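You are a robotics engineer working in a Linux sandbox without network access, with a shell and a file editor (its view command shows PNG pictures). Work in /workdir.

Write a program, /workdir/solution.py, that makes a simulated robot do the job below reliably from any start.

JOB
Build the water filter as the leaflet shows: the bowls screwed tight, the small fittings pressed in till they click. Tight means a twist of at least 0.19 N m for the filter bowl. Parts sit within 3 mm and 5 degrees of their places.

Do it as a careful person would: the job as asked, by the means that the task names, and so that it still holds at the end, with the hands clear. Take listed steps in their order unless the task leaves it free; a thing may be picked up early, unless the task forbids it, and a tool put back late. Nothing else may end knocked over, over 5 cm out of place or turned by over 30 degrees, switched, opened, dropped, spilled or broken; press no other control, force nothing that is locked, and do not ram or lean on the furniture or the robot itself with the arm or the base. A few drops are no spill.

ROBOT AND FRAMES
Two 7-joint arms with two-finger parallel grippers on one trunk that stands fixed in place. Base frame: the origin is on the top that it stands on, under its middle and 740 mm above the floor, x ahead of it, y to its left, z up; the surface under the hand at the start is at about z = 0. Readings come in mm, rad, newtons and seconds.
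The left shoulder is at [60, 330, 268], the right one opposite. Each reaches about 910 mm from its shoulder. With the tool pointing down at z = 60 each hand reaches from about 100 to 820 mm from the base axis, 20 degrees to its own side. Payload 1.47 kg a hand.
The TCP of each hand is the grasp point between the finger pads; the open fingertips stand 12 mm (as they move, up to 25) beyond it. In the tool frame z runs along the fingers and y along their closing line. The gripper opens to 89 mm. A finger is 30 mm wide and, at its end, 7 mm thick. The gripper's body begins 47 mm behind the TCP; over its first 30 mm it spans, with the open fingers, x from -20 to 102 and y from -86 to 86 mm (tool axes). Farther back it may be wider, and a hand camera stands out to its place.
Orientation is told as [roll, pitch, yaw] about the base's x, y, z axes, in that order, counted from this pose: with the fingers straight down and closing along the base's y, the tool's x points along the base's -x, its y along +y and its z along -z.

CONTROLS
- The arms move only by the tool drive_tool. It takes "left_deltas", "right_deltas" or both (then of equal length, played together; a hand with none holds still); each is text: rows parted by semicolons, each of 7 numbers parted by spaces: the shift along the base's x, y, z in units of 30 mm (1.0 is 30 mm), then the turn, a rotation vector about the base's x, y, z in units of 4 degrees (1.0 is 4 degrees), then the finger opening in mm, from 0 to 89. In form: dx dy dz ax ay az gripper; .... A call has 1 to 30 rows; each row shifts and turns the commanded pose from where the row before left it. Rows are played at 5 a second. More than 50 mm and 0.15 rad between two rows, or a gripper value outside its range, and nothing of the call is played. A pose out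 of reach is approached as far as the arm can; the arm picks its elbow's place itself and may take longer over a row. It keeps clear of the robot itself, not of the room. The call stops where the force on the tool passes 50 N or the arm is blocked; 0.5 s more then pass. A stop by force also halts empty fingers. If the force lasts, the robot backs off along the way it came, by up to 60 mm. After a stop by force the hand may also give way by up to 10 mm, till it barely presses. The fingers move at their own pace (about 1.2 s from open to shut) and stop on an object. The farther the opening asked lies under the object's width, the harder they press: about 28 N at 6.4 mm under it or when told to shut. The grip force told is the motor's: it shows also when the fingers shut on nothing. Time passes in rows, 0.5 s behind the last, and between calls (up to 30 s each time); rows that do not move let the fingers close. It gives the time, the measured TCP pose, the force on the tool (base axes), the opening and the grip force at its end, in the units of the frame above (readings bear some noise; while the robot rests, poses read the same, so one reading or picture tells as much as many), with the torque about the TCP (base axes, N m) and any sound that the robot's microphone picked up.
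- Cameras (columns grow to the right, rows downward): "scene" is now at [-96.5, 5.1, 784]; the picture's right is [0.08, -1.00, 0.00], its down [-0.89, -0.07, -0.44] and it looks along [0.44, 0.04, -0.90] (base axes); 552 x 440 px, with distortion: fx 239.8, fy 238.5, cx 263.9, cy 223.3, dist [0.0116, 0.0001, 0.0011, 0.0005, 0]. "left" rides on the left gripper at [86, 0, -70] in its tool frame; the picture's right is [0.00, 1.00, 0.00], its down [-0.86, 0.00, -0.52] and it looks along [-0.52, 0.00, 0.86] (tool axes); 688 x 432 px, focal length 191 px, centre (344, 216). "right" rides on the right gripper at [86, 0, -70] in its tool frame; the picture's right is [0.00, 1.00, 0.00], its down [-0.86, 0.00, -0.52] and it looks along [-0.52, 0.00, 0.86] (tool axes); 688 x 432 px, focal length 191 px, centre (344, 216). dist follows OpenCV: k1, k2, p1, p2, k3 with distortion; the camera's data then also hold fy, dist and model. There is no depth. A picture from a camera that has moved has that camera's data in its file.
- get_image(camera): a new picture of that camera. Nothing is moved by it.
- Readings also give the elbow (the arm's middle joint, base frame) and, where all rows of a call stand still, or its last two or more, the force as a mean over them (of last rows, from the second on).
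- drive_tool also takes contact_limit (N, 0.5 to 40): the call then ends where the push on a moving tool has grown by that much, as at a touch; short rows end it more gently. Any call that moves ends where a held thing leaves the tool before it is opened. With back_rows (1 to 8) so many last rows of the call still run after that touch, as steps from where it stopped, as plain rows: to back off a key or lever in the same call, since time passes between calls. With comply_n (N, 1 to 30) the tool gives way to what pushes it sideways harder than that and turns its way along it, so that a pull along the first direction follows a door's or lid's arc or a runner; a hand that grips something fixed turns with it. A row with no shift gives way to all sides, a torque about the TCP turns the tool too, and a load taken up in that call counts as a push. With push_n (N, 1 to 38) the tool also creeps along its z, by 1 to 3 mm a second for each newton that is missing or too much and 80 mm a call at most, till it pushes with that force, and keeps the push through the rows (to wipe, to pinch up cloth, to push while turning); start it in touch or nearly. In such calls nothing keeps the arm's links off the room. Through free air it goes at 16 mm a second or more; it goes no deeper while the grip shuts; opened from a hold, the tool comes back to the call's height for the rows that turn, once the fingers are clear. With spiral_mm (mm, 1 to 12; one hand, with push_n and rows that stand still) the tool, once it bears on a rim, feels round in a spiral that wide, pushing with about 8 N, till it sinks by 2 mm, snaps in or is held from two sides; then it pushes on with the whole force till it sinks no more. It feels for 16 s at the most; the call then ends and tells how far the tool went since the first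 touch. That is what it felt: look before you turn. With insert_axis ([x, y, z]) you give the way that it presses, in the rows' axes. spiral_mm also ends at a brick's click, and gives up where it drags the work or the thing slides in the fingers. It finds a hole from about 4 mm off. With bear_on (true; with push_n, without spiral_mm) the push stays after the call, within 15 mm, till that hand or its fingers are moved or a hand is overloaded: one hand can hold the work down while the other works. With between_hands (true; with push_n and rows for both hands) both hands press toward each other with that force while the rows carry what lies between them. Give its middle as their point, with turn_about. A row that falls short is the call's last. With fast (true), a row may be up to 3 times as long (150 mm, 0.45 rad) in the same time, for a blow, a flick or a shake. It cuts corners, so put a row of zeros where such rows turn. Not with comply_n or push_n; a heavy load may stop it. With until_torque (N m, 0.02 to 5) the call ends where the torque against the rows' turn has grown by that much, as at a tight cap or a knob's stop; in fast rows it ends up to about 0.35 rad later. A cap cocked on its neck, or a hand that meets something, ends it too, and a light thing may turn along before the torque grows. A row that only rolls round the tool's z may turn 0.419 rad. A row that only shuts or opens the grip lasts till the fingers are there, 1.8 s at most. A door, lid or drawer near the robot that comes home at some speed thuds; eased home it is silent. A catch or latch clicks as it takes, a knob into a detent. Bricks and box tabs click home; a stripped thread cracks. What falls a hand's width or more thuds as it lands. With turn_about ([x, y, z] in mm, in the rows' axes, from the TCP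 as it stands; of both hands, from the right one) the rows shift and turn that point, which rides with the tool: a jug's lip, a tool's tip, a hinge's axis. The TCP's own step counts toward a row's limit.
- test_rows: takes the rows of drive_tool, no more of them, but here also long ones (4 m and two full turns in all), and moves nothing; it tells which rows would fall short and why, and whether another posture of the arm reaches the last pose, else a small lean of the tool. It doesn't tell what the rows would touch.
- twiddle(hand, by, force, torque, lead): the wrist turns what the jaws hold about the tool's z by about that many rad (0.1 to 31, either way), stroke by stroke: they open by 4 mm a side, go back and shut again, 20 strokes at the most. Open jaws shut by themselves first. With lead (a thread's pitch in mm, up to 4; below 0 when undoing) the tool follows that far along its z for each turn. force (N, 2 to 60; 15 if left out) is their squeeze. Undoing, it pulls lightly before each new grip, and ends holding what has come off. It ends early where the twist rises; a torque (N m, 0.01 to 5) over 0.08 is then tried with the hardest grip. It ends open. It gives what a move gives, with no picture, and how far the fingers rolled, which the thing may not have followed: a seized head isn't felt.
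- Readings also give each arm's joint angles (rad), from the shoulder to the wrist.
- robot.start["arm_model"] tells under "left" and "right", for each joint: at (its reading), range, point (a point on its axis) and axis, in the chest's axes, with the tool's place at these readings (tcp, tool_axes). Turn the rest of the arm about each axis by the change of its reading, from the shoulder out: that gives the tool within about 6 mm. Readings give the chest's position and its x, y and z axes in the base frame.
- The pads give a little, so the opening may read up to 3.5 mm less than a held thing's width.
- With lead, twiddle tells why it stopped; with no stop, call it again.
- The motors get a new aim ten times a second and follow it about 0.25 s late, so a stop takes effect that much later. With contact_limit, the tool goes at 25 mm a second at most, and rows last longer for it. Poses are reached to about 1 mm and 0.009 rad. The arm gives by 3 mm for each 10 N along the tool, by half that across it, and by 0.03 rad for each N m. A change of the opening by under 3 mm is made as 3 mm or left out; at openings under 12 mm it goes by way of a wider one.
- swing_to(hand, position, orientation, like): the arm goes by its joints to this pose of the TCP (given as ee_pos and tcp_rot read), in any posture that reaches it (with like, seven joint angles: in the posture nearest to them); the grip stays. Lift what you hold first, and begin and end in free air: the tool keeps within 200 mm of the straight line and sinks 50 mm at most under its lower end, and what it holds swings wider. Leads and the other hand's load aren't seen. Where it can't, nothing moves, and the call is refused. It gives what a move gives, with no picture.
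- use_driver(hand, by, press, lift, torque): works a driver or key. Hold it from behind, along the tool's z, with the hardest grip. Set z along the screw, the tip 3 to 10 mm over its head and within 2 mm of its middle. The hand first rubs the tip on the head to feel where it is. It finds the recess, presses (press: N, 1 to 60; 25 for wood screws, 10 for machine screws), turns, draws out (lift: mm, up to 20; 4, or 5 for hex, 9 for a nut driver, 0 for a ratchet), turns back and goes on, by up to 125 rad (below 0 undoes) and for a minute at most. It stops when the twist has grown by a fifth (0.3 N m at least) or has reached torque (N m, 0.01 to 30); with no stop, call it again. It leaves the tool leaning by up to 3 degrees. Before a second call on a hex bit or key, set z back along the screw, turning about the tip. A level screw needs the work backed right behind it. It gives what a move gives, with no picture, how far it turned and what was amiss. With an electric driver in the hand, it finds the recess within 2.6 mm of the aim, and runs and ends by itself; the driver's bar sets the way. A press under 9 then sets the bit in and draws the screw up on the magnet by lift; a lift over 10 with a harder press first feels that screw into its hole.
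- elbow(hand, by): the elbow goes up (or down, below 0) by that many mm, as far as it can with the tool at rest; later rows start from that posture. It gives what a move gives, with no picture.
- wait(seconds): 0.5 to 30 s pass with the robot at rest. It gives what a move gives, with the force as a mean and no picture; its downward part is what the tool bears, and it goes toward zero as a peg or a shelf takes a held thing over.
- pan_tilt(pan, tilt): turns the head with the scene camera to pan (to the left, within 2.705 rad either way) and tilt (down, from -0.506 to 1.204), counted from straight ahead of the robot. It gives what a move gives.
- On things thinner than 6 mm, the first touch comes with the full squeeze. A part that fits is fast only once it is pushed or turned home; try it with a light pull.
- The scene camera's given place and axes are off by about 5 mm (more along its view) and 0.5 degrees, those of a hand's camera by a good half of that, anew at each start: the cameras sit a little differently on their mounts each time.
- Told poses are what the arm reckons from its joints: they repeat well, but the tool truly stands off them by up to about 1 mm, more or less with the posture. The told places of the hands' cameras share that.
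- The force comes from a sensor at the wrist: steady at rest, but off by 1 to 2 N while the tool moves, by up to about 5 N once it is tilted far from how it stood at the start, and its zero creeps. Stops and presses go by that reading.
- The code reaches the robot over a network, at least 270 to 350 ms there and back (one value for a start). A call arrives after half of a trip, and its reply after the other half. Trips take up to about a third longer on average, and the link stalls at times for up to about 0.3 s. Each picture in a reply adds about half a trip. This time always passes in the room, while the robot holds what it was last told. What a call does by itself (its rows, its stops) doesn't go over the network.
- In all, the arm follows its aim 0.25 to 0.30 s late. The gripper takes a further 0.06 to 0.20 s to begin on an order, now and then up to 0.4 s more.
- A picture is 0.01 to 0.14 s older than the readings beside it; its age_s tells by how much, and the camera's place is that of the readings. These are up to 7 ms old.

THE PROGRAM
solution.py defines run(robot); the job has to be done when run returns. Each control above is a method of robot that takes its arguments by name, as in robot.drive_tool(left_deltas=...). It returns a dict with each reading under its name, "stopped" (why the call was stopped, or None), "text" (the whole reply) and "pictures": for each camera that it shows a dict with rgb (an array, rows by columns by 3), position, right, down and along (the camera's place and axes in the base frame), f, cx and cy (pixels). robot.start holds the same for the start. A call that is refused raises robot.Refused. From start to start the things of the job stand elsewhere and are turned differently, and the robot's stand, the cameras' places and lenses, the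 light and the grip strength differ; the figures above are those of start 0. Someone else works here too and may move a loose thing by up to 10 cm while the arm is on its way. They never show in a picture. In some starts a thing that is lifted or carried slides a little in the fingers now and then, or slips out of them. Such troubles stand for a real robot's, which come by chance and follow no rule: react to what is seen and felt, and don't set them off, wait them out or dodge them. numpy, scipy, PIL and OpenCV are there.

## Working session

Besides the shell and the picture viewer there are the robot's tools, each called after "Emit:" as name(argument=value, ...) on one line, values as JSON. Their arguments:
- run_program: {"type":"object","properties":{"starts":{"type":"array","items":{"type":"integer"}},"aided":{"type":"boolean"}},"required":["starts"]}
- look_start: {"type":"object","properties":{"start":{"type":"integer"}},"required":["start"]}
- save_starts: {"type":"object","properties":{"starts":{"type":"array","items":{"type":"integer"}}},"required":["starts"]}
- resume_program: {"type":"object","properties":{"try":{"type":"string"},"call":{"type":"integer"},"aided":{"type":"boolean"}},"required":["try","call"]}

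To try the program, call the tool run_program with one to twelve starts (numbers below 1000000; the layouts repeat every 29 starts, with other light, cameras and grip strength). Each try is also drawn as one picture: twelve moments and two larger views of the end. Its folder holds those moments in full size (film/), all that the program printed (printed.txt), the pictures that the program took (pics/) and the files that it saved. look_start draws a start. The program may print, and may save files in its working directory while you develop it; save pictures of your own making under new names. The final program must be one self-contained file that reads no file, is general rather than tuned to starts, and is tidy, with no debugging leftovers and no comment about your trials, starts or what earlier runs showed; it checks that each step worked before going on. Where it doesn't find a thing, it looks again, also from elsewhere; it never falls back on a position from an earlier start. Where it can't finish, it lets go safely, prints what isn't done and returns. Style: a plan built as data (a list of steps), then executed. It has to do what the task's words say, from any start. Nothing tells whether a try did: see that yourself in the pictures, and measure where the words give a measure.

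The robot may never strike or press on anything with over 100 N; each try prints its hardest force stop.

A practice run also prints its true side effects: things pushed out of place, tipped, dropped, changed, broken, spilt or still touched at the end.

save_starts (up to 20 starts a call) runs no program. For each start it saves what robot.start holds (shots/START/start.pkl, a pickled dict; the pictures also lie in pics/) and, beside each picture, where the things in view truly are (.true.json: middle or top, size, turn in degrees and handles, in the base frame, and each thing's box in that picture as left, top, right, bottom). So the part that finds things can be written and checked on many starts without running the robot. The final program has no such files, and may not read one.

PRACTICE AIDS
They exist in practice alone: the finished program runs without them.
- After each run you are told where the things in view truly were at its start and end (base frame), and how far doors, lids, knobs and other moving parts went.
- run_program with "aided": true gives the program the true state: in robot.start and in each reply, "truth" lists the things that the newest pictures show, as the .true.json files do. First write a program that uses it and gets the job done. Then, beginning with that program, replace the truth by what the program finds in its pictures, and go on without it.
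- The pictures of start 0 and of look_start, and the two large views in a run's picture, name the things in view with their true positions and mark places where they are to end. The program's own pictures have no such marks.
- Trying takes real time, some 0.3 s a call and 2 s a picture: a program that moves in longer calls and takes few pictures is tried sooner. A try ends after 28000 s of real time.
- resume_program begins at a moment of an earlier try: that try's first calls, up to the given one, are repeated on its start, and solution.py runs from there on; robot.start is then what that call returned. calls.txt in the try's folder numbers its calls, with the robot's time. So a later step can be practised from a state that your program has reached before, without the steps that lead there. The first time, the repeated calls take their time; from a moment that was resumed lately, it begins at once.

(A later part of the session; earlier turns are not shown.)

```bash
cd /workdir; cat dev/opts.py; ls runs | tail -12; for d in runs/018_*; do echo == $d; cut -c1-220 $d/brief.txt | head -60; done
```

```text
_w=sol.work_through
sol.work_through=lambda f,plan: _w(f,[plan[7],plan[0][1:2],plan[5]])
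_l=Fitter.line_up
Fitter.line_up=lambda s,part,move,held,entry,wary: _l(s,part,move,held,entry,True)
017_start30
017_start32
017_start34
017_start37
017_start50
017_start51
017_start55
017_start56
018_start30
018_start55
018_start6
018_start9
== runs/018_start30
[37] SURVEY 8 base [247.1  35.8   8. ] leaflet True | bowl err[-0.4 -0.1 -0.1] tilt90/90 | bowl err[ 0.6  1.  -0.9] tilt95/100 | bowl err[ 1.3  1.  -0.4] tilt0/0 | orange err[0.3 1.1 0.3] tilt90/90 | flow k err[0.4 0.7 0
[47] INSPECT spout 3 [ 0.1 -0.2  0.2][-0.3 -0.1 -0.6] err[ 1.2 -0.8 -1.4] tilt4/4 yaw3
[47] MOVE spout right 31>30@90 cam low w 9.5 [404. -50.   9.] -> [ 269. -104.   42.] final t108 cpu29
[52]   recheck  0.74/231 [-0.2  0.9 -0.3][-0.  -0.3  1.4] err[ 1.   0.1 -1.7] tilt4/4 yaw4
[52]   round bowl 0.74/36 [-3.7 -1.9  0.5][ 0.7  0.2 -4.4] err[-3.1 -0.9 -0.4] tilt96/100
[52]   round bowl 0.78/283 [-2.4 -0.4 -0.1][-0.3  0.  -0. ] err[-1.1  0.6 -0.5] tilt0/0
[52]   round flow knob 0.94/47 [-0.3 -0.1 -0.2][-0.3  0.2 -0. ] err[ 0.1  0.6 -0.2] tilt0/0
[56]   recheck  0.74/223 [ 0.6 -0.1 -0.3][0.4 1.  0.1] err[ 1.4  0.  -1.5] tilt5/4 yaw7
[59]   grip gap 10.0 off [ 0.8 -0.8  0.9] F [-0.7  0.7  0.8]
[63]   in_hand 0.66/137 0.66/137 [-1.2 -0.1  0.2][-0.1  0.   0.1] err[-0.1 -2.2 -0.6] tilt0/1 yaw7
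[68]   in_hand2 0.74/172 0.74/172 [-1.1 -0.3 -1.2][-0.1  1.2  0.1] err[-0.3 -1.6  0.3] tilt1/1 yaw7
[71]   sight 0.74/516 [-0.6  1.1  0.3][ 0.   0.  -0.3]
[74]   in_hand 0.82/129 0.82/129 [0.1 0.2 0.1][-0.1  0.4  0.1] err[ 0.2 -2.   0.3] tilt1/0 yaw7
[74]   sight 0.71/678 [-0.5  0.9  0.3][ 0.   0.  -0.3]
[76]   down [0.1 0.5 1.2] F [ 0.3 -0.2  1.1] gap 10.0 []
[77]   press [-0.  -0.  -0.3] F [ 0.2 -0.4  0.6] gap 10.0 ['snap']
[82]   sight 0.84/392 [-0.5  1.   0. ][-0.   0.  -0.1]
[82]   confirm  0.66/197 [ 0.2  0.5 -2.3][-0.   0.2 -1.3] err[ 0.4 -0.7 -2.3] tilt0/0 yaw6
[82] MOVE white cartridge left 15>15@-45 cam low w 35.0 [ 251. -221.    8.] -> [247. 125.  52.] final t183 cpu32
[94]   recheck  0.89/112 [-0.7 -1.5  0.1][-0.2  0.3 -0. ] err[ 0.3 -0.2  0.2] tilt0/0
[94]   round bowl 0.93/178 [-0.7  0.8 -0.5][ 4.5 -0.   0.5] err[-0.1  1.8 -1.4] tilt100/100
[94]   round bowl 0.80/269 [-1.8 -0.7 -1.1][ 0.1 -0.1 -0. ] err[-0.5  0.3 -1.5] tilt0/0
[94]   round orange cartridge 0.92/84 [-0.4 -0.6 -1.2][-0.   0.  -0.3] err[-0.1  0.5 -0.8] tilt90/90
[98]   recheck  0.90/124 [ 0.5 -0.2  0. ][ 0.2  0.5 -0. ] err[ 0.8 -0.4  0.1] tilt1/0
[101]   grip gap 34.4 off [ 0.  -0.4 -0.5] F [-0.2 -0.1  0.4]
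[105]   in_hand 0.60/99 0.60/99 [-0.   0.1  1.5][ 0.  -0.6  0. ] err[ 0.1 -1.4 -1.5] tilt1/0
[112]   in_hand2 0.53/127 0.72/117 [ 3.5 -0.   3.1][  0.  -12.4  -0. ] err[ 2.2 -2.7 -4.2] tilt13/0
[116]   sight 0.78/599 [-1.1 -1.5 -0.3][0.  0.  0.3]
[119]   in_hand 0.49/60 0.49/60 [ 1.6 -0.1 -0.3][ 0.   0.9 -0. ] err[ 4.2 -4.1 -2. ] tilt1/13
[119]   sight 0.66/766 [-1.1 -1.2 -0.8][0.  0.  0.3]
[121]   down [ 0.5 -0.7  0. ] F [ 1.1 -1.6 -0.4] gap 34.0 []
[126]   sight 0.71/739 [-1. -1. -0.][0.  0.  0.2]
[126]   confirm  0.79/58 [-0.1 -0.6 -0. ][ 0.1 -0.  -0. ] err[-0.3  0.2  0. ] tilt0/0
[126] MOVE inlet elbow right 0>0@120 cam up w 35.5 [304. 309.  16.] -> [361.  97.  16.] via t272 cpu39
[138]   recheck  0.94/94 [ 1.5 -0.1  0. ][-0.6 -0.3 -1.4] err[ 0.4 -0.4 -0.3] tilt89/90
[138]   round bowl 0.94/388 [ 0.3 -0.6  0.5][ 0.5 -0.4 -0.4] err[-0.1 -0.7 -0.6] tilt89/90
[138]   round flush stopper 0.89/61 [1.8 0.4 0. ][-0.5 -0.1 -0. ] err[ 0.9 -0.7 -0.1] tilt90/89
[138]   round black cartridge 0.96/105 [ 2.3  0.1 -0.3][ 0.1 -0.2 -0. ] err[ 1.3  0.2 -0.2] tilt0/0
[142]   recheck  0.93/110 [0.1 0.  0.2][-0.9  0.2  0. ] err[ 0.5 -0.4 -0.1] tilt89/90
[145]   grip gap 35.6 off [ 0.3  0.2 -0.8] F [ 0.4 -0.2  0.4]
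[149]   in_hand 0.92/101 0.92/101 [ 0.3  0.2 -0.3][ 0.   0.6 -0. ] err[ 1.4 -0.5 -0.3] tilt89/90
[153]   in_hand2 0.80/147 0.88/114 [-0.8  0.2  0.5][ 0.   0.3 -0. ] err[ 0.7  0.4 -0.3] tilt90/90
[158]   in_hand 0.92/98 0.92/98 [ 0.4 -0.1 -0.5][ 0.   0.5 -0. ] err[ 0.3 -0.2  0. ] tilt89/90
[160]   down [ 0.4 -0.5  0.5] F [0.6 0.  0.6] gap 35.6 []
[165]   recheck  0.93/100 [ 0.2 -0.2 -0.1][-0.7 -0.7  0.4] err[ 1.5 -0.7  0.2] tilt89/90
[165] MOVE inlet elbow right 38>52@90 cam low w 35.5 [362.  97.  16.] -> [403. -50.   9.] via t349 cpu45
[170]   recheck  0.91/109 [ 0.2 -0.3  0.3][-0.8  0.3 -0.8] err[ 1.6 -0.7  0. ] tilt89/90
[170]   round bowl 0.95/194 [ 1.8 -0.4  0. ][ 0.  -0.  -0.5] err[ 1.5 -0.5 -1.1] tilt90/90
[170]   round flow knob 0.84/76 [ 0.1 -0.7  0.6][-0.2  0.9  0. ] err[ 0.5 -0.   0.6] tilt1/0
[170]   round black cartridge 0.93/40 [ 2.4  1.6 -1.4][-1.3 -1.1  0. ] err[ 1.4  1.7 -1.3] tilt2/0
[174]   recheck  0.85/105 [-0.1  0.2 -0.1][-2.5  0.1  0.2] err[ 1.2 -0.1 -0.4] tilt88/90
[177]   grip gap 35.6 off [-0.1 -0.5 -0.4] F [ 0.3  0.2 -0.2]
[181]   in_hand 0.88/89 0.88/89 [ 0.4  0.3 -0.5][-0.   0.6  0. ] err[ 0.8 -0.1  1.2] tilt0/0 yaw-0
[181]   in_hand 0.88/89 0.88/89 [ 0.4  0.3 -0.5][-0.   0.6  0. ] err[ 0.8 -0.1  1.2] tilt0/0 yaw-0
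[181]   sight 0.93/97 [ 0.8 -1.7 -0.4][ 0.  -0.1 -0.1]
[184]   in_hand 0.93/91 0.93/91 [ 0.4  0.1 -0.3][-0.   0.3  0. ] err[-0.2 -0.2  1.3] tilt1/1 yaw0
[184]   sight 0.96/92 [ 0.4 -1.5 -0.5][ 0.  -0.1 -0.2]
[186]   down [0.3 0.8 2.2] F [ 0.3 -0.7  0.2] gap 35.6 []
[191]   recheck  0.93/72 [ 1.  -0.2 -0. ][ 0.2  0.1 -0.8] err[ 0.8 -0.9  1.4] tilt0/0 yaw-0
[191] MOVE inlet elbow right 2>0@-96 cam up w 35.5 [404. -50.  10.] -> [268. 178.  42.] final t406 cpu56
== runs/018_start55
[36] SURVEY 8 base [246.7  34.6   8. ] leaflet True | bowl err[-0.1  0.3 -0.1] tilt90/90 | bowl err[ 0.   0.3 -0.1] tilt90/90 | bowl err[ 1.7  0.  -0.1] tilt90/90 | orange err[0.4 0.4 0.4] tilt90/90 | flow k err[ 2.  -0.
[48] INSPECT inlet elbow 3 [-0.7  0.7 -0. ][0.  0.1 1.7] err[-0.7 -0.3 -0.3] tilt90/90
[58] INSPECT black cartridge 3 [-3.2  0.1  0. ][-0.3  0.   0.9] err[-1.1 -0.1  0.4] tilt90/90
[68] INSPECT spout 3 [-1.   0.8 -0.3][ 0.6 -1.4  1. ] err[-0.7  0.4 -1.7] tilt5/4 yaw0
[68] MOVE spout right 31>30@90 cam low w 9.5 [403. -48.   9.] -> [ 269. -105.   42.] final t140 cpu33
[72]   recheck  0.76/215 [-0.3 -0.5 -0.1][-0.8 -0.8  0.8] err[-1.  -0.1 -1.8] tilt4/4 yaw1
[72]   round bowl 0.94/103 [-0.6 -0.3 -0.6][-0.2 -1.   0.6] err[-0.7 -0.  -0.7] tilt89/90
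[72]   round bowl 0.76/59 [-0.  -0.1 -0. ][0.1 0.  0.4] err[ 0.   0.2 -0.1] tilt90/90
[72]   round flow knob 0.92/34 [-2.8  0.  -0.8][ 0.2 -0.1  0. ] err[-0.8 -0.7 -0.8] tilt0/0
[76]   recheck  0.69/221 [-1.  -0.  -0.2][-0.3  0.3  0.7] err[-2.6 -0.1 -1.3] tilt4/4 yaw2
[80]   grip gap 9.9 off [ 0.1  0.3 -1.2] F [ 0.1  0.  -0.1]
[84]   in_hand 0.42/82 0.42/82 [-0.7  0.1  0. ][ 0.  -0.4 -0. ] err[-0.   1.3 -0.7] tilt0/3 yaw2
[90]   in_hand2 0.44/166 0.54/175 [-0.8 -0.  -1.7][ 0.  -2.1 -0. ] err[-0.   1.8  0.9] tilt2/3 yaw2
[94]   sight 0.77/538 [-1.1  1.4 -0.4][ 0.  -0.  -0.2]
[97]   in_hand 0.50/89 0.50/89 [ 1.3 -0.8  0.2][0.  0.1 0. ] err[-1.2  3.  -0.1] tilt0/5 yaw3
[97]   sight 0.72/675 [-1.   1.5 -0.3][-0.  -0.  -0.1]
[99]   down [-0.5 -0.1  1.7] F [ 0.  -1.   1.5] gap 9.9 []
[100]   press [-0.6  1.6  0.3] F [-0.2  2.  -0.4] gap 9.9 ['snap']
[105]   sight 0.79/362 [-1.   1.5 -0. ][-0. -0. -0.]
[105]   confirm  0.67/199 [ 0.   0.1 -2.3][-0.1  0.  -0.6] err[-0.5  0.2 -2.3] tilt0/0 yaw1
[105] MOVE white cartridge left 15>15@-45 cam low w 35.0 [ 215. -237.    8.] -> [246. 124.  52.] final t213 cpu37
[117]   recheck  0.91/113 [ 1.5 -0.9  0.3][-0.5 -0.5  0.1] err[ 0.9 -1.1  0.4] tilt1/0
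[117]   round bowl 0.90/179 [ 0.6 -0.9  0.5][0.  0.1 0.7] err[ 0.6 -0.6 -0.6] tilt90/90
[117]   round bowl 0.90/203 [ 0.7 -0.8  0.4][-0.2 -0.   0.1] err[ 0.7 -0.4  0.3] tilt90/91
[121]   recheck  0.93/131 [ 0.1 -0.   0.2][-0.1  0.2  0. ] err[ 0.8 -1.   0.3] tilt0/0
[124]   grip gap 34.8 off [ 0.2 -0.2 -0.5] F [0.1 0.2 0. ]
[128]   in_hand 0.50/104 0.69/104 [ 0.5 -0.1  0.3][-0.  -0.5 -0. ] err[ 0.9 -1.4 -0.2] tilt1/0
[135]   in_hand2 0.47/132 0.71/124 [3.4 0.  2.5][-0.  -9.8  0. ] err[ 2.4 -3.2 -2.7] tilt10/0
[139]   sight 0.82/608 [ 1.6 -2.7 -0.3][0.  0.  0.2]
[142]   in_hand 0.50/63 0.74/92 [-0.5  0.  -0. ][-0.  -0.2  0. ] err[ 2.5 -3.1 -2.9] tilt0/10
[142]   sight 0.70/795 [ 1.2 -2.  -0.3][-0.   0.   0.1]
[144]   down [ 0.9 -0.9 -2.6] F [0.1 0.2 0.2] gap 34.3 []
[149]   sight 0.81/731 [ 1.2 -2.4 -0. ][0.  0.  0.1]
[149]   confirm  0.88/62 [0.4 0.3 1.5][ 0.2 -0.1 -0. ] err[ 1.2 -2.   1.5] tilt0/0
[149] MOVE inlet elbow right 15>15@-90 cam low w 35.5 [165. 282.  16.] -> [370.  60.  16.] via t297 cpu60
[161]   recheck  0.90/93 [ 0.6 -0.7 -0.1][-0.1 -0.1  0.4] err[-0.1 -0.9 -0.4] tilt90/90
[161]   round bowl 0.81/247 [-0.9 -0.6 -0.3][ 0.  -0.   0.2] err[ 0.8  0.4 -1.4] tilt90/90
[161]   round black cartridge 0.83/87 [ 2.4  0.6 -0.8][-0.  -0.5 -0.2] err[ 1.3  0.6 -0.4] tilt90/90
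[165]   recheck  0.88/115 [ 0.3 -0.  -0.1][-0.4  0.   0.5] err[ 0.3 -0.9 -0.4] tilt90/90
[168]   grip gap 36.1 off [-0.1  0.1  0.2] F [ 0.6 -0.3 -0.4]
[172]   in_hand 0.91/97 0.91/97 [-0.8  0.1  1.2][-0.   0.   0.1] err[-0.7 -0.1 -1.2] tilt90/90
[177]   in_hand2 0.80/146 0.80/146 [ 0.  -0.3  0.4][0.  1.1 0.1] err[-0.4 -1.1 -0.6] tilt89/90
[184]   in_hand 0.93/101 0.93/101 [-1.1  0.1  1.2][-0.  -0.8  0.1] err[-0.6 -0.2 -1.4] tilt91/91
[186]   down [-0.1 -0.2 -1.1] F [0.7 0.1 0.1] gap 36.1 []
[191]   recheck  0.91/99 [ 0.  -0.4 -0.2][ 0.1 -0.1 -0.3] err[-0.1  0.3 -1.6] tilt90/90
[191] MOVE inlet elbow right 52>38@-90 cam up w 35.5 [370.  59.  16.] -> [403. -50.  10.] via t393 cpu65
[196]   recheck  0.94/97 [-0.2  2.5 -0. ][ 0.5 -0.1  0.8] err[-0.3  1.9 -0.3] tilt91/90
[196]   round flow knob 0.93/41 [-2.7  2.6 -0.1][ 0.3 -0.1  0. ] err[-0.7  1.9 -0.1] tilt0/0
[200]   recheck  0.92/112 [ 0.2 -0.1 -0.1][ 0.8 -0.2 -0.3] err[-0.2  1.7 -0.3] tilt91/90
[203]   grip gap 36.1 off [-0.   0.4  1. ] F [0.9 0.  0.4]
[208]   in_hand 0.90/116 0.90/116 [-1.1  0.1  0.7][-0.   0.7  0. ] err[-0.2  1.1 -1.5] tilt1/1 yaw0
[214]   in_hand2 0.81/170 0.81/170 [ 0.8 -0.2 -1.6][-0.   0.9  0. ] err[-0.1 -1.2 -1.1] tilt1/1 yaw0
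[218]   sight 0.60/105 [-1.1 -0.3 -0.3][-0. -0. -0.]
[221]   in_hand 0.93/117 0.93/117 [-1.3 -0.1  1.6][-0.   0.5  0. ] err[-1.  -0.3 -0.9] tilt0/2 yaw1
[221]   sight 0.87/20 [-1.7 -0.  -0. ][ 0.  0. -0.]
[223]   down [ 0.8  0.3 -0.5] F [0.3 0.1 0. ] gap 36.1 []
[228]   recheck  0.93/77 [-0.4  0.1 -0.4][0.1 0.7 0.2] err[ 0.1  0.6 -1.1] tilt1/0 yaw-1
[228] MOVE inlet elbow right 2>0@133 cam up w 35.5 [402. -50.   9.] -> [269. 176.  42.] final t467 cpu69
[233]   recheck  0.95/82 [-0.4  1.7 -0.3][-1.5  0.6  0.1] err[-0.1  1.5 -0.7] tilt0/0 yaw-1
[233]   round bowl 0.90/81 [0.  0.5 0.2][-0.1 -0.6  0.5] err[-0.1  0.8 -0.9] tilt89/90
== runs/018_start6
[36] SURVEY 8 base [244.9  84.5   8. ] leaflet True | bowl err[-0.2  0.3 -0.1] tilt94/94 | bowl err[-0.6 -0.5 -0.1] tilt90/90 | bowl err[-1.1 -0.4 -0.6] tilt89/89 | orange err[ 0.  -0.   0.3] tilt90/90 | flow k err[-1.4 
[50] INSPECT spout 3 [ 2.7 -2.4 -3.2][ 3.4 -7.4  9.7] err[ 3.3  1.1 -2.4] tilt8/4 yaw13
[50] MOVE spout right 38>30@90 cam up w 9.5 [410.   1.   8.] -> [267. -56.  42.] final t111 cpu28
[54]   recheck  0.63/147 [-1.9 -0.2 -0. ][-0.1  1.8 -1.5] err[ 1.4  0.8 -2.4] tilt7/4 yaw12
[54]   round bowl 0.95/170 [ 2.2  0.6 -0.2][ 0.3 -0.1 -0.1] err[ 1.6  0.1 -0.2] tilt90/90
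[54]   round bowl 0.93/140 [3.  0.9 0.1][-0.   0.1  0.7] err[ 1.9  0.5 -0.5] tilt89/89
[54]   round flow knob 0.92/35 [ 2.9 -0.4  0. ][-0.2  0.   0. ] err[ 1.4 -0.2  0. ] tilt0/0
[58]   recheck  0.56/162 [-0.   0.1 -0. ][-0.1 -0.1  0.5] err[-0.2 -1.  -1. ] tilt6/4 yaw11
[62]   grip gap 9.9 off [-1.1 -0.2 -0.3] F [0.  0.3 0.1]
[66]   in_hand 0.38/188 0.38/188 [-1.7  0.1 -0.8][ 0.  -1.7 -0. ] err[ 0.2  2.1 -1.4] tilt2/4 yaw12
[70]   in_hand2 0.37/221 0.37/221 [ 1.1 -0.2  0.6][-0.1  1.1 -0.1] err[-0.5 -1.  -1.1] tilt1/4 yaw12
[72]   sight 0.79/299 [ 1.  -0.6 -0.1][ 0.  -0.   0.1]
[75]   in_hand 0.36/188 0.36/188 [-0.8  0.   0.3][ 0. -0.  0.] err[ 0.3 -0.  -1.5] tilt0/5 yaw12
[75]   sight 0.68/329 [ 1.2 -1.  -0. ][ 0. -0. -0.]
[77]   down [0.3 1.  0.5] F [-0.6  1.2  0.6] gap 9.9 []
[78]   press [ 0.2  3.7 -1.4] F [-1.   0.3 -0.1] gap 9.9 ['snap']
[83]   sight 0.72/497 [ 0.4 -5.  -0. ][ 0. -0.  0.]
[83]   confirm  0.30/130 [0.2 0.6 0.2][ 0.2 -0.2  1.3] err[-0.7 -6.2  0.2] tilt0/0 yaw13
[83] MOVE white cartridge left 30>60@45 cam up w 35.0 [ 159. -124.   17.] -> [245. 171.  52.] final t185 cpu33
[95]   recheck  0.94/108 [0.9 0.8 0.1][-0.   0.4 -0.2] err[-0.1  1.   0.5] tilt90/90
[95]   round bowl 0.89/178 [-0.6  1.7 -0.6][ 0.6  0.3 -0. ] err[-0.7  2.  -0.6] tilt95/94
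[95]   round orange cartridge 0.95/78 [-0.1  1.9 -0.4][ 0.  -0.  -0.4] err[-0.1  1.9 -0. ] tilt90/90
[95]   round flow knob 0.89/35 [ 0.6  0.3 -0.1][ 0.3 -0.3  0. ] err[-0.9  0.5 -0.1] tilt0/0
[99]   recheck  0.88/143 [ 0.   0.4 -0.2][-0.   1.   0.2] err[-0.1  1.4  0.1] tilt89/90
[102]   grip gap 34.4 off [ 0.1  0.5 -0.2] F [-0.1  0.1  0.3]
[106]   in_hand 0.71/136 0.81/135 [ 0.3 -0.   0.8][ 0.  -0.2 -0. ] err[-0.3 -0.2 -0. ] tilt0/0
[112]   in_hand2 0.54/186 0.81/186 [0.3 0.1 0.9][ 0.  -0.1 -0. ] err[-0.3 -0.3 -0.1] tilt0/0
[116]   sight 0.87/741 [-1.1 -0.3  0.2][-0.   0.  -0.3]
[119]   in_hand 0.73/136 0.90/136 [-0.1  0.  -0.1][ 0.  -0.7 -0. ] err[-0.4  0.   0.1] tilt1/0
[119]   sight 0.57/1905 [0.3 0.6 0.1][-0.   0.  -0.2]
[121]   down [ 0.6  0.2 -0.1] F [ 0.1 -0.1  1.1] gap 34.4 []
[126]   sight 0.83/1177 [-0.7  0.3  0. ][-0.   0.  -0.2]
[126]   confirm  0.76/113 [ 0.1 -0.   0.1][-0.2 -0.1 -0. ] err[-1.3 -0.5  0.2] tilt0/0
[126] MOVE inlet elbow left 0>0@120 cam low w 15.5 [444. 339.   8.] -> [ 331. -143.   16.] via t272 cpu42
[131]   recheck  0.79/70 [0.8 0.8 0.1][-0.3  0.7 -0.9] err[-1.1 -1.3 -0.2] tilt90/90
[131]   round flush stopper 0.93/42 [0.6 0.7 0. ][-0.1 -0.1  0.3] err[-1.5 -0.3 -1.1] tilt90/90
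[135]   recheck  0.80/110 [ 0.5 -0.5  0.3][-0.4  0.1  0.9] err[-0.6 -1.7 -0. ] tilt90/90
[138]   grip gap 15.2 off [-0.3 -0.  -0.7] F [-0.3 -0.1 -0.2]
[143]   in_hand 0.91/123 0.91/123 [2.  0.1 0. ][-0.   0.1  0.1] err[-0.4 -0.7 -0.7] tilt90/90
[147]   in_hand2 0.88/156 0.88/156 [ 2.   0.3 -0.1][0.  0.2 0.1] err[-0.5 -0.7 -0.7] tilt90/90
[153]   in_hand 0.91/126 0.91/126 [ 0.2 -0.1 -0. ][-0.   0.2  0. ] err[-0.3 -0.6 -1. ] tilt90/90
[155]   down [ 0.7 -0.7 -0.1] F [-0.3  0.1  0.8] gap 14.9 []
[160]   recheck  0.95/103 [-0.6  0.6 -0. ][-0.1 -0.1  0. ] err[-0.8 -0.2 -0.4] tilt90/90
[160] MOVE inlet elbow right 60>30@-90 cam up w 35.5 [ 332. -143.   16.] -> [402.  -1.   9.] via t341 cpu46
[172]   recheck  0.94/103 [0.5 0.7 0. ][0.6 0.4 0.5] err[-0.4  0.5 -0.3] tilt91/90
[172]   round bowl 0.89/34 [-1.2  0.7  0. ][-0.  -0.   0.3] err[-1.4  1.  -0. ] tilt94/94
[172]   round orange cartridge 0.89/42 [-0.1  1.2 -0. ][-0.5  0.   0.2] err[-0.1  1.2  0.3] tilt90/90
[172]   round flow knob 0.93/42 [0.6 1.2 0. ][0.2 0.  0. ] err[-0.8  1.4  0. ] tilt0/0
[176]   recheck  0.94/117 [0.1 0.1 0.1][ 0.3  0.6 -0.2] err[-0.2  0.6 -0.2] tilt91/90
[179]   grip gap 35.6 off [ 0.2 -0.   0.3] F [ 0.1  0.  -0.5]
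[184]   in_hand 0.72/93 0.72/93 [-0.2 -0.1  0.7][-0.   0.4  0. ] err[ 0.4  0.9 -1.3] tilt1/0 yaw-1
[190]   in_hand2 0.75/159 0.75/159 [0.5 0.3 0.2][-0.1 -0.4 -0. ] err[-0.9 -0.4 -1.2] tilt1/0 yaw-1
[194]   sight 0.69/39 [ 0.8  0.2 -0. ][-0.  0. -0.]
[197]   in_hand 0.73/80 0.73/80 [-0.8 -0.1  0.7][ 0.  -0.3 -0. ] err[ 0.2  1.1 -0.7] tilt0/1 yaw-1
[197]   sight 0.67/18 [0.4 0.  0. ][-0.  -0.   0.1]
[199]   down [ 0.   0.5 -0.5] F [-0.4  0.7  0.6] gap 35.6 []
[204]   recheck  0.94/82 [-0.  -1.7  0. ][ 0.   0.2 -0.4] err[-0.7  0.  -0.7] tilt1/0 yaw-1
[204] MOVE inlet elbow right 3>0@87 cam up w 35.5 [402.  -1.  10.] -> [267. 225.  42.] final t428 cpu49
[209]   recheck  0.97/86 [-0.1  1.6 -0.1][-1.1  0.5  0.7] err[-0.8  1.4 -0.4] tilt2/0 yaw-0
[209]   round bowl 0.90/26 [-0.3  1.3  0. ][ 0.3 -0.2  1.3] err[-0.9 -0.2 -1. ] tilt90/90
== runs/018_start9
[34] SURVEY 8 base [195.9 -14.7   8. ] leaflet True | bowl err[-0.5  0.6 -0. ] tilt90/90 | bowl err[ 0.6 -0.2 -0.1] tilt90/90 | bowl err[ 0.   0.5 -0.4] tilt0/0 | orange err[-0.1  0.9  0.1] tilt0/0 | flow k err[ 0.  -0.4
[46] INSPECT spout 3 [-0.4  0.5 -0.2][ 0.3 -0.1 -0.2] err[-0.5  0.4 -1.3] tilt4/4 yaw-1
[46] MOVE spout left 30>30@90 cam low w 9.5 [353. -99.   9.] -> [ 218. -155.   42.] final t104 cpu28
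[59]   recheck  0.75/214 [-0.4 -0.7 -0.2][-0.1 -0.7  0.3] err[-1.  -0.3 -1.5] tilt4/4 yaw-0
[59]   round bowl 0.91/146 [-0.1 -0.   0.1][ 0.2  0.3 -0.6] err[ 0.4 -0.2  0.1] tilt90/90
[59]   round bowl 0.79/251 [-0.7 -0.4 -0.3][-0.3  0.1  0. ] err[-0.7  0.1 -0.7] tilt0/0
[59]   round flow knob 0.93/37 [-0.5  0.1 -0.2][-0.1 -0.3  0. ] err[-0.5 -0.3 -0.2] tilt0/0
[59]   round white cartridge 0.00/0 [0. 0. 0.][0. 0. 0.] err[-0.1  0.6  0.1] tilt0/0
[63]   recheck  0.80/210 [ 0.3 -0.1 -0.2][ 0.   0.8 -0.6] err[-1.  -0.4 -1.5] tilt4/4 yaw1
[67]   grip gap 10.1 off [ 0.7 -0.4 -1.7] F [-0.2 -0.6  0.4]
[72]   in_hand 0.70/79 0.70/79 [-0.7 -0.1 -0.2][-0.   0.5  0. ] err[-0.5 -0.2 -0.8] tilt1/0 yaw1
[77]   in_hand2 0.73/180 0.73/180 [ 0.2 -0.1  0.5][-0.  -0.6  0. ] err[-0.4  0.2 -1.8] tilt1/0 yaw1
[80]   sight 0.81/502 [0.3 0.8 0.1][ 0.   0.  -0.2]
[83]   in_hand 0.61/84 0.61/84 [-0.8  0.1 -0. ][ 0.1  0.3 -0. ] err[ 0.4  0.2 -0.8] tilt0/0 yaw1
[83]   sight 0.75/691 [0.8 0.8 0.1][ 0.   0.  -0.2]
[85]   down [ 0.1 -0.9  0.2] F [-0.3 -1.2  1. ] gap 10.1 []
[86]   press [-0.2 -0.9 -1.1] F [-0.8 -0.3  0.7] gap 10.1 ['snap']
[91]   sight 0.88/398 [ 0.1  0.7 -0. ][ 0.  0. -0.]
[91]   confirm  0.83/206 [ 0.3  0.2 -1.7][-0.   0.1  0.2] err[-0.3  1.3 -1.7] tilt0/0 yaw1
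[91] MOVE white cartridge left 15>15@-45 cam low w 35.0 [ 200. -228.    8.] -> [196.  74.  52.] final t203 cpu33
[96]   recheck  0.88/89 [ 1.  -1.4  0.1][-0.3 -0.6 -0.1] err[ 0.9 -0.9  0.2] tilt1/0
[96]   round bowl 0.86/217 [ 0.4 -1.4  0. ][-0.1 -0.2 -0. ] err[ 0.4 -0.9 -0.4] tilt0/0
[96]   round orange cartridge 0.96/91 [ 0.7 -1.4  0.4][-0.1 -0.6  0. ] err[ 0.6 -0.4  0.5] tilt1/0
[100]   recheck  0.83/127 [0. 0. 0.][0.1 0.1 0. ] err[ 0.9 -0.9  0.2] tilt0/0
[103]   grip gap 34.8 off [-0.  -0.5 -0.4] F [-0.1 -0.8  0.6]
[107]   in_hand 0.56/102 0.81/102 [0.6 0.  0.8][ 0.  -0.3 -0. ] err[ 0.8 -0.9  0.1] tilt0/0
[113]   in_hand2 0.52/129 0.76/131 [-0.2 -0.2  1.2][ 0.1 -0.6 -0. ] err[ 0.4 -0.3 -0.1] tilt1/0
[117]   sight 0.83/604 [ 0.2 -1.5 -0.3][0.  0.  0.1]
[120]   in_hand 0.61/63 0.81/103 [ 0.5  0.5 -0.3][-0.  -0.1  0. ] err[ 0.3 -1.4 -0.9] tilt0/1
[120]   sight 0.70/817 [-0.2 -1.1 -0.7][-0.   0.  -0.1]
[122]   down [ 0.6 -0.7 -0.1] F [-0.3 -0.5  1. ] gap 34.8 []
[127]   sight 0.74/634 [ 0.1 -2.  -0. ][0.  0.  0.1]
[127]   confirm  0.91/61 [0.2 0.2 0.7][-0.   0.1  0. ] err[ 0.7 -0.7  0.8] tilt0/0
[127] MOVE inlet elbow left 45>45@-90 cam up w 35.5 [178. 238.  16.] -> [318. 261.   9.] via t272 cpu37
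[133]   recheck  0.92/71 [-0.7  0.8  0.1][-0.1  0.5 -0.8] err[-1.1  0.8 -0.2] tilt90/90
[133]   round flush stopper 0.89/61 [-0.2  0.6  0. ][-0.1  0.7  0.7] err[-0.3  0.4 -1.1] tilt91/90
[133]   round black cartridge 0.96/74 [-0.4  0.6  0.2][-0.  -0.5  0. ] err[-0.5  0.7  0.3] tilt1/0
[137]   recheck  0.94/105 [0.4 0.1 0.2][-0.3  0.6  0.1] err[-0.7  0.9 -0.1] tilt90/90
[140]   grip gap 35.5 off [ 0.1 -0.4 -0.4] F [-0.3 -0.3  0.9]
[145]   in_hand 0.89/102 0.89/102 [ 0.5  0.1 -0.1][-0.   0.3  0. ] err[ 0.1 -0.5 -1.1] tilt0/1 yaw-0
[145]   in_hand 0.89/102 0.89/102 [ 0.5  0.1 -0.1][-0.   0.3  0. ] err[ 0.1 -0.5 -1.1] tilt0/1 yaw-0
[145]   sight 0.95/102 [-0.3 -1.6 -0.6][ 0.  -0.  -0.1]
[148]   in_hand 0.91/102 0.91/102 [ 0. -0. -0.][-0.   0.1  0. ] err[ 0.1 -0.3 -0.5] tilt1/1 yaw0
[148]   sight 0.86/130 [-0.  -1.7 -0.5][ 0.   0.  -0.1]
[150]   down [0.1 0.2 0.2] F [0.  0.  1.5] gap 35.5 []
[155]   recheck  0.93/95 [ 0.1 -0.8 -0.1][ 0.1  0.  -0.9] err[ 0.3 -0.5 -0.7] tilt0/0 yaw-1
[155] MOVE inlet elbow right 5>0@-21 cam up w 35.5 [319. 261.  10.] -> [219. 126.  42.] final t325 cpu38
[166]   recheck  0.97/83 [-1.1  1.4  0. ][-1.5  0.1  1.4] err[-0.7  1.6 -0.5] tilt4/0 yaw1
[166]   round flush stopper 0.88/45 [-0.7  0.3  0.2][-0.   0.   0.2] err[-0.8  0.2 -0.9] tilt90/90
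[166]   round black cartridge 0.70/74 [-0.6  0.7  0. ][ 0.1 -0.2  0. ] err[-0.8  0.9  0.1] tilt0/0
[170]   recheck  0.96/102 [-0.  -0.5  0. ][-0.7  0.5 -1. ] err[-0.6  0.5 -0.5] tilt0/0 yaw1
[173]   grip gap 35.5 off [-0.4  0.4 -0.5] F [-0.2 -0.2  0.3]
[177]   in_hand 0.97/96 0.97/96 [ 0.4  0.1 -0.1][-0.1 -1.2  0. ] err[-0.8  0.2 -0.7] tilt1/1 yaw1
[182]   in_hand2 0.87/116 0.93/116 [-0.3  0.1  0.4][-0.1 -2.9  0. ] err[-0.8 -0.6 -1.2] tilt3/1 yaw1
[185]   sight 0.87/722 [-1.1  1.  -0.2][-0.  0.  0.]
[188]   in_hand 0.96/89 0.96/89 [ 0.9 -0.1 -0.7][-0.   0.4  0. ] err[-0.7  1.   0.2] tilt1/3 yaw1
[188]   sight 0.78/503 [-1.2  1.  -0.3][-0.  -0.   0.1]
[190]   down [0.1 0.3 1.6] F [ 0.  -0.6  1.6] gap 35.5 []
[191]   press [0.1 1.  0.2] F [-0.2 -0.4  0.7] gap 35.5 ['snap']
[196]   sight 0.84/732 [-1.5  1.3 -0. ][0. 0. 0.]
```

```bash
cd /workdir; wc src/*.py
```

```text
   287   1665  13302 src/a_geom.py
   205   1597  11798 src/b_robot.py
   131   1059   7909 src/c_parts.py
   240   1807  14798 src/d_vision.py
   148    778   7810 src/e_motion.py
   196   1380  11868 src/f_bench.py
   278   2223  18226 src/g_plan.py
   393   2510  22469 src/h_work.py
   102    540   5055 src/i_job.py
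  1980  13559 113235 total
```

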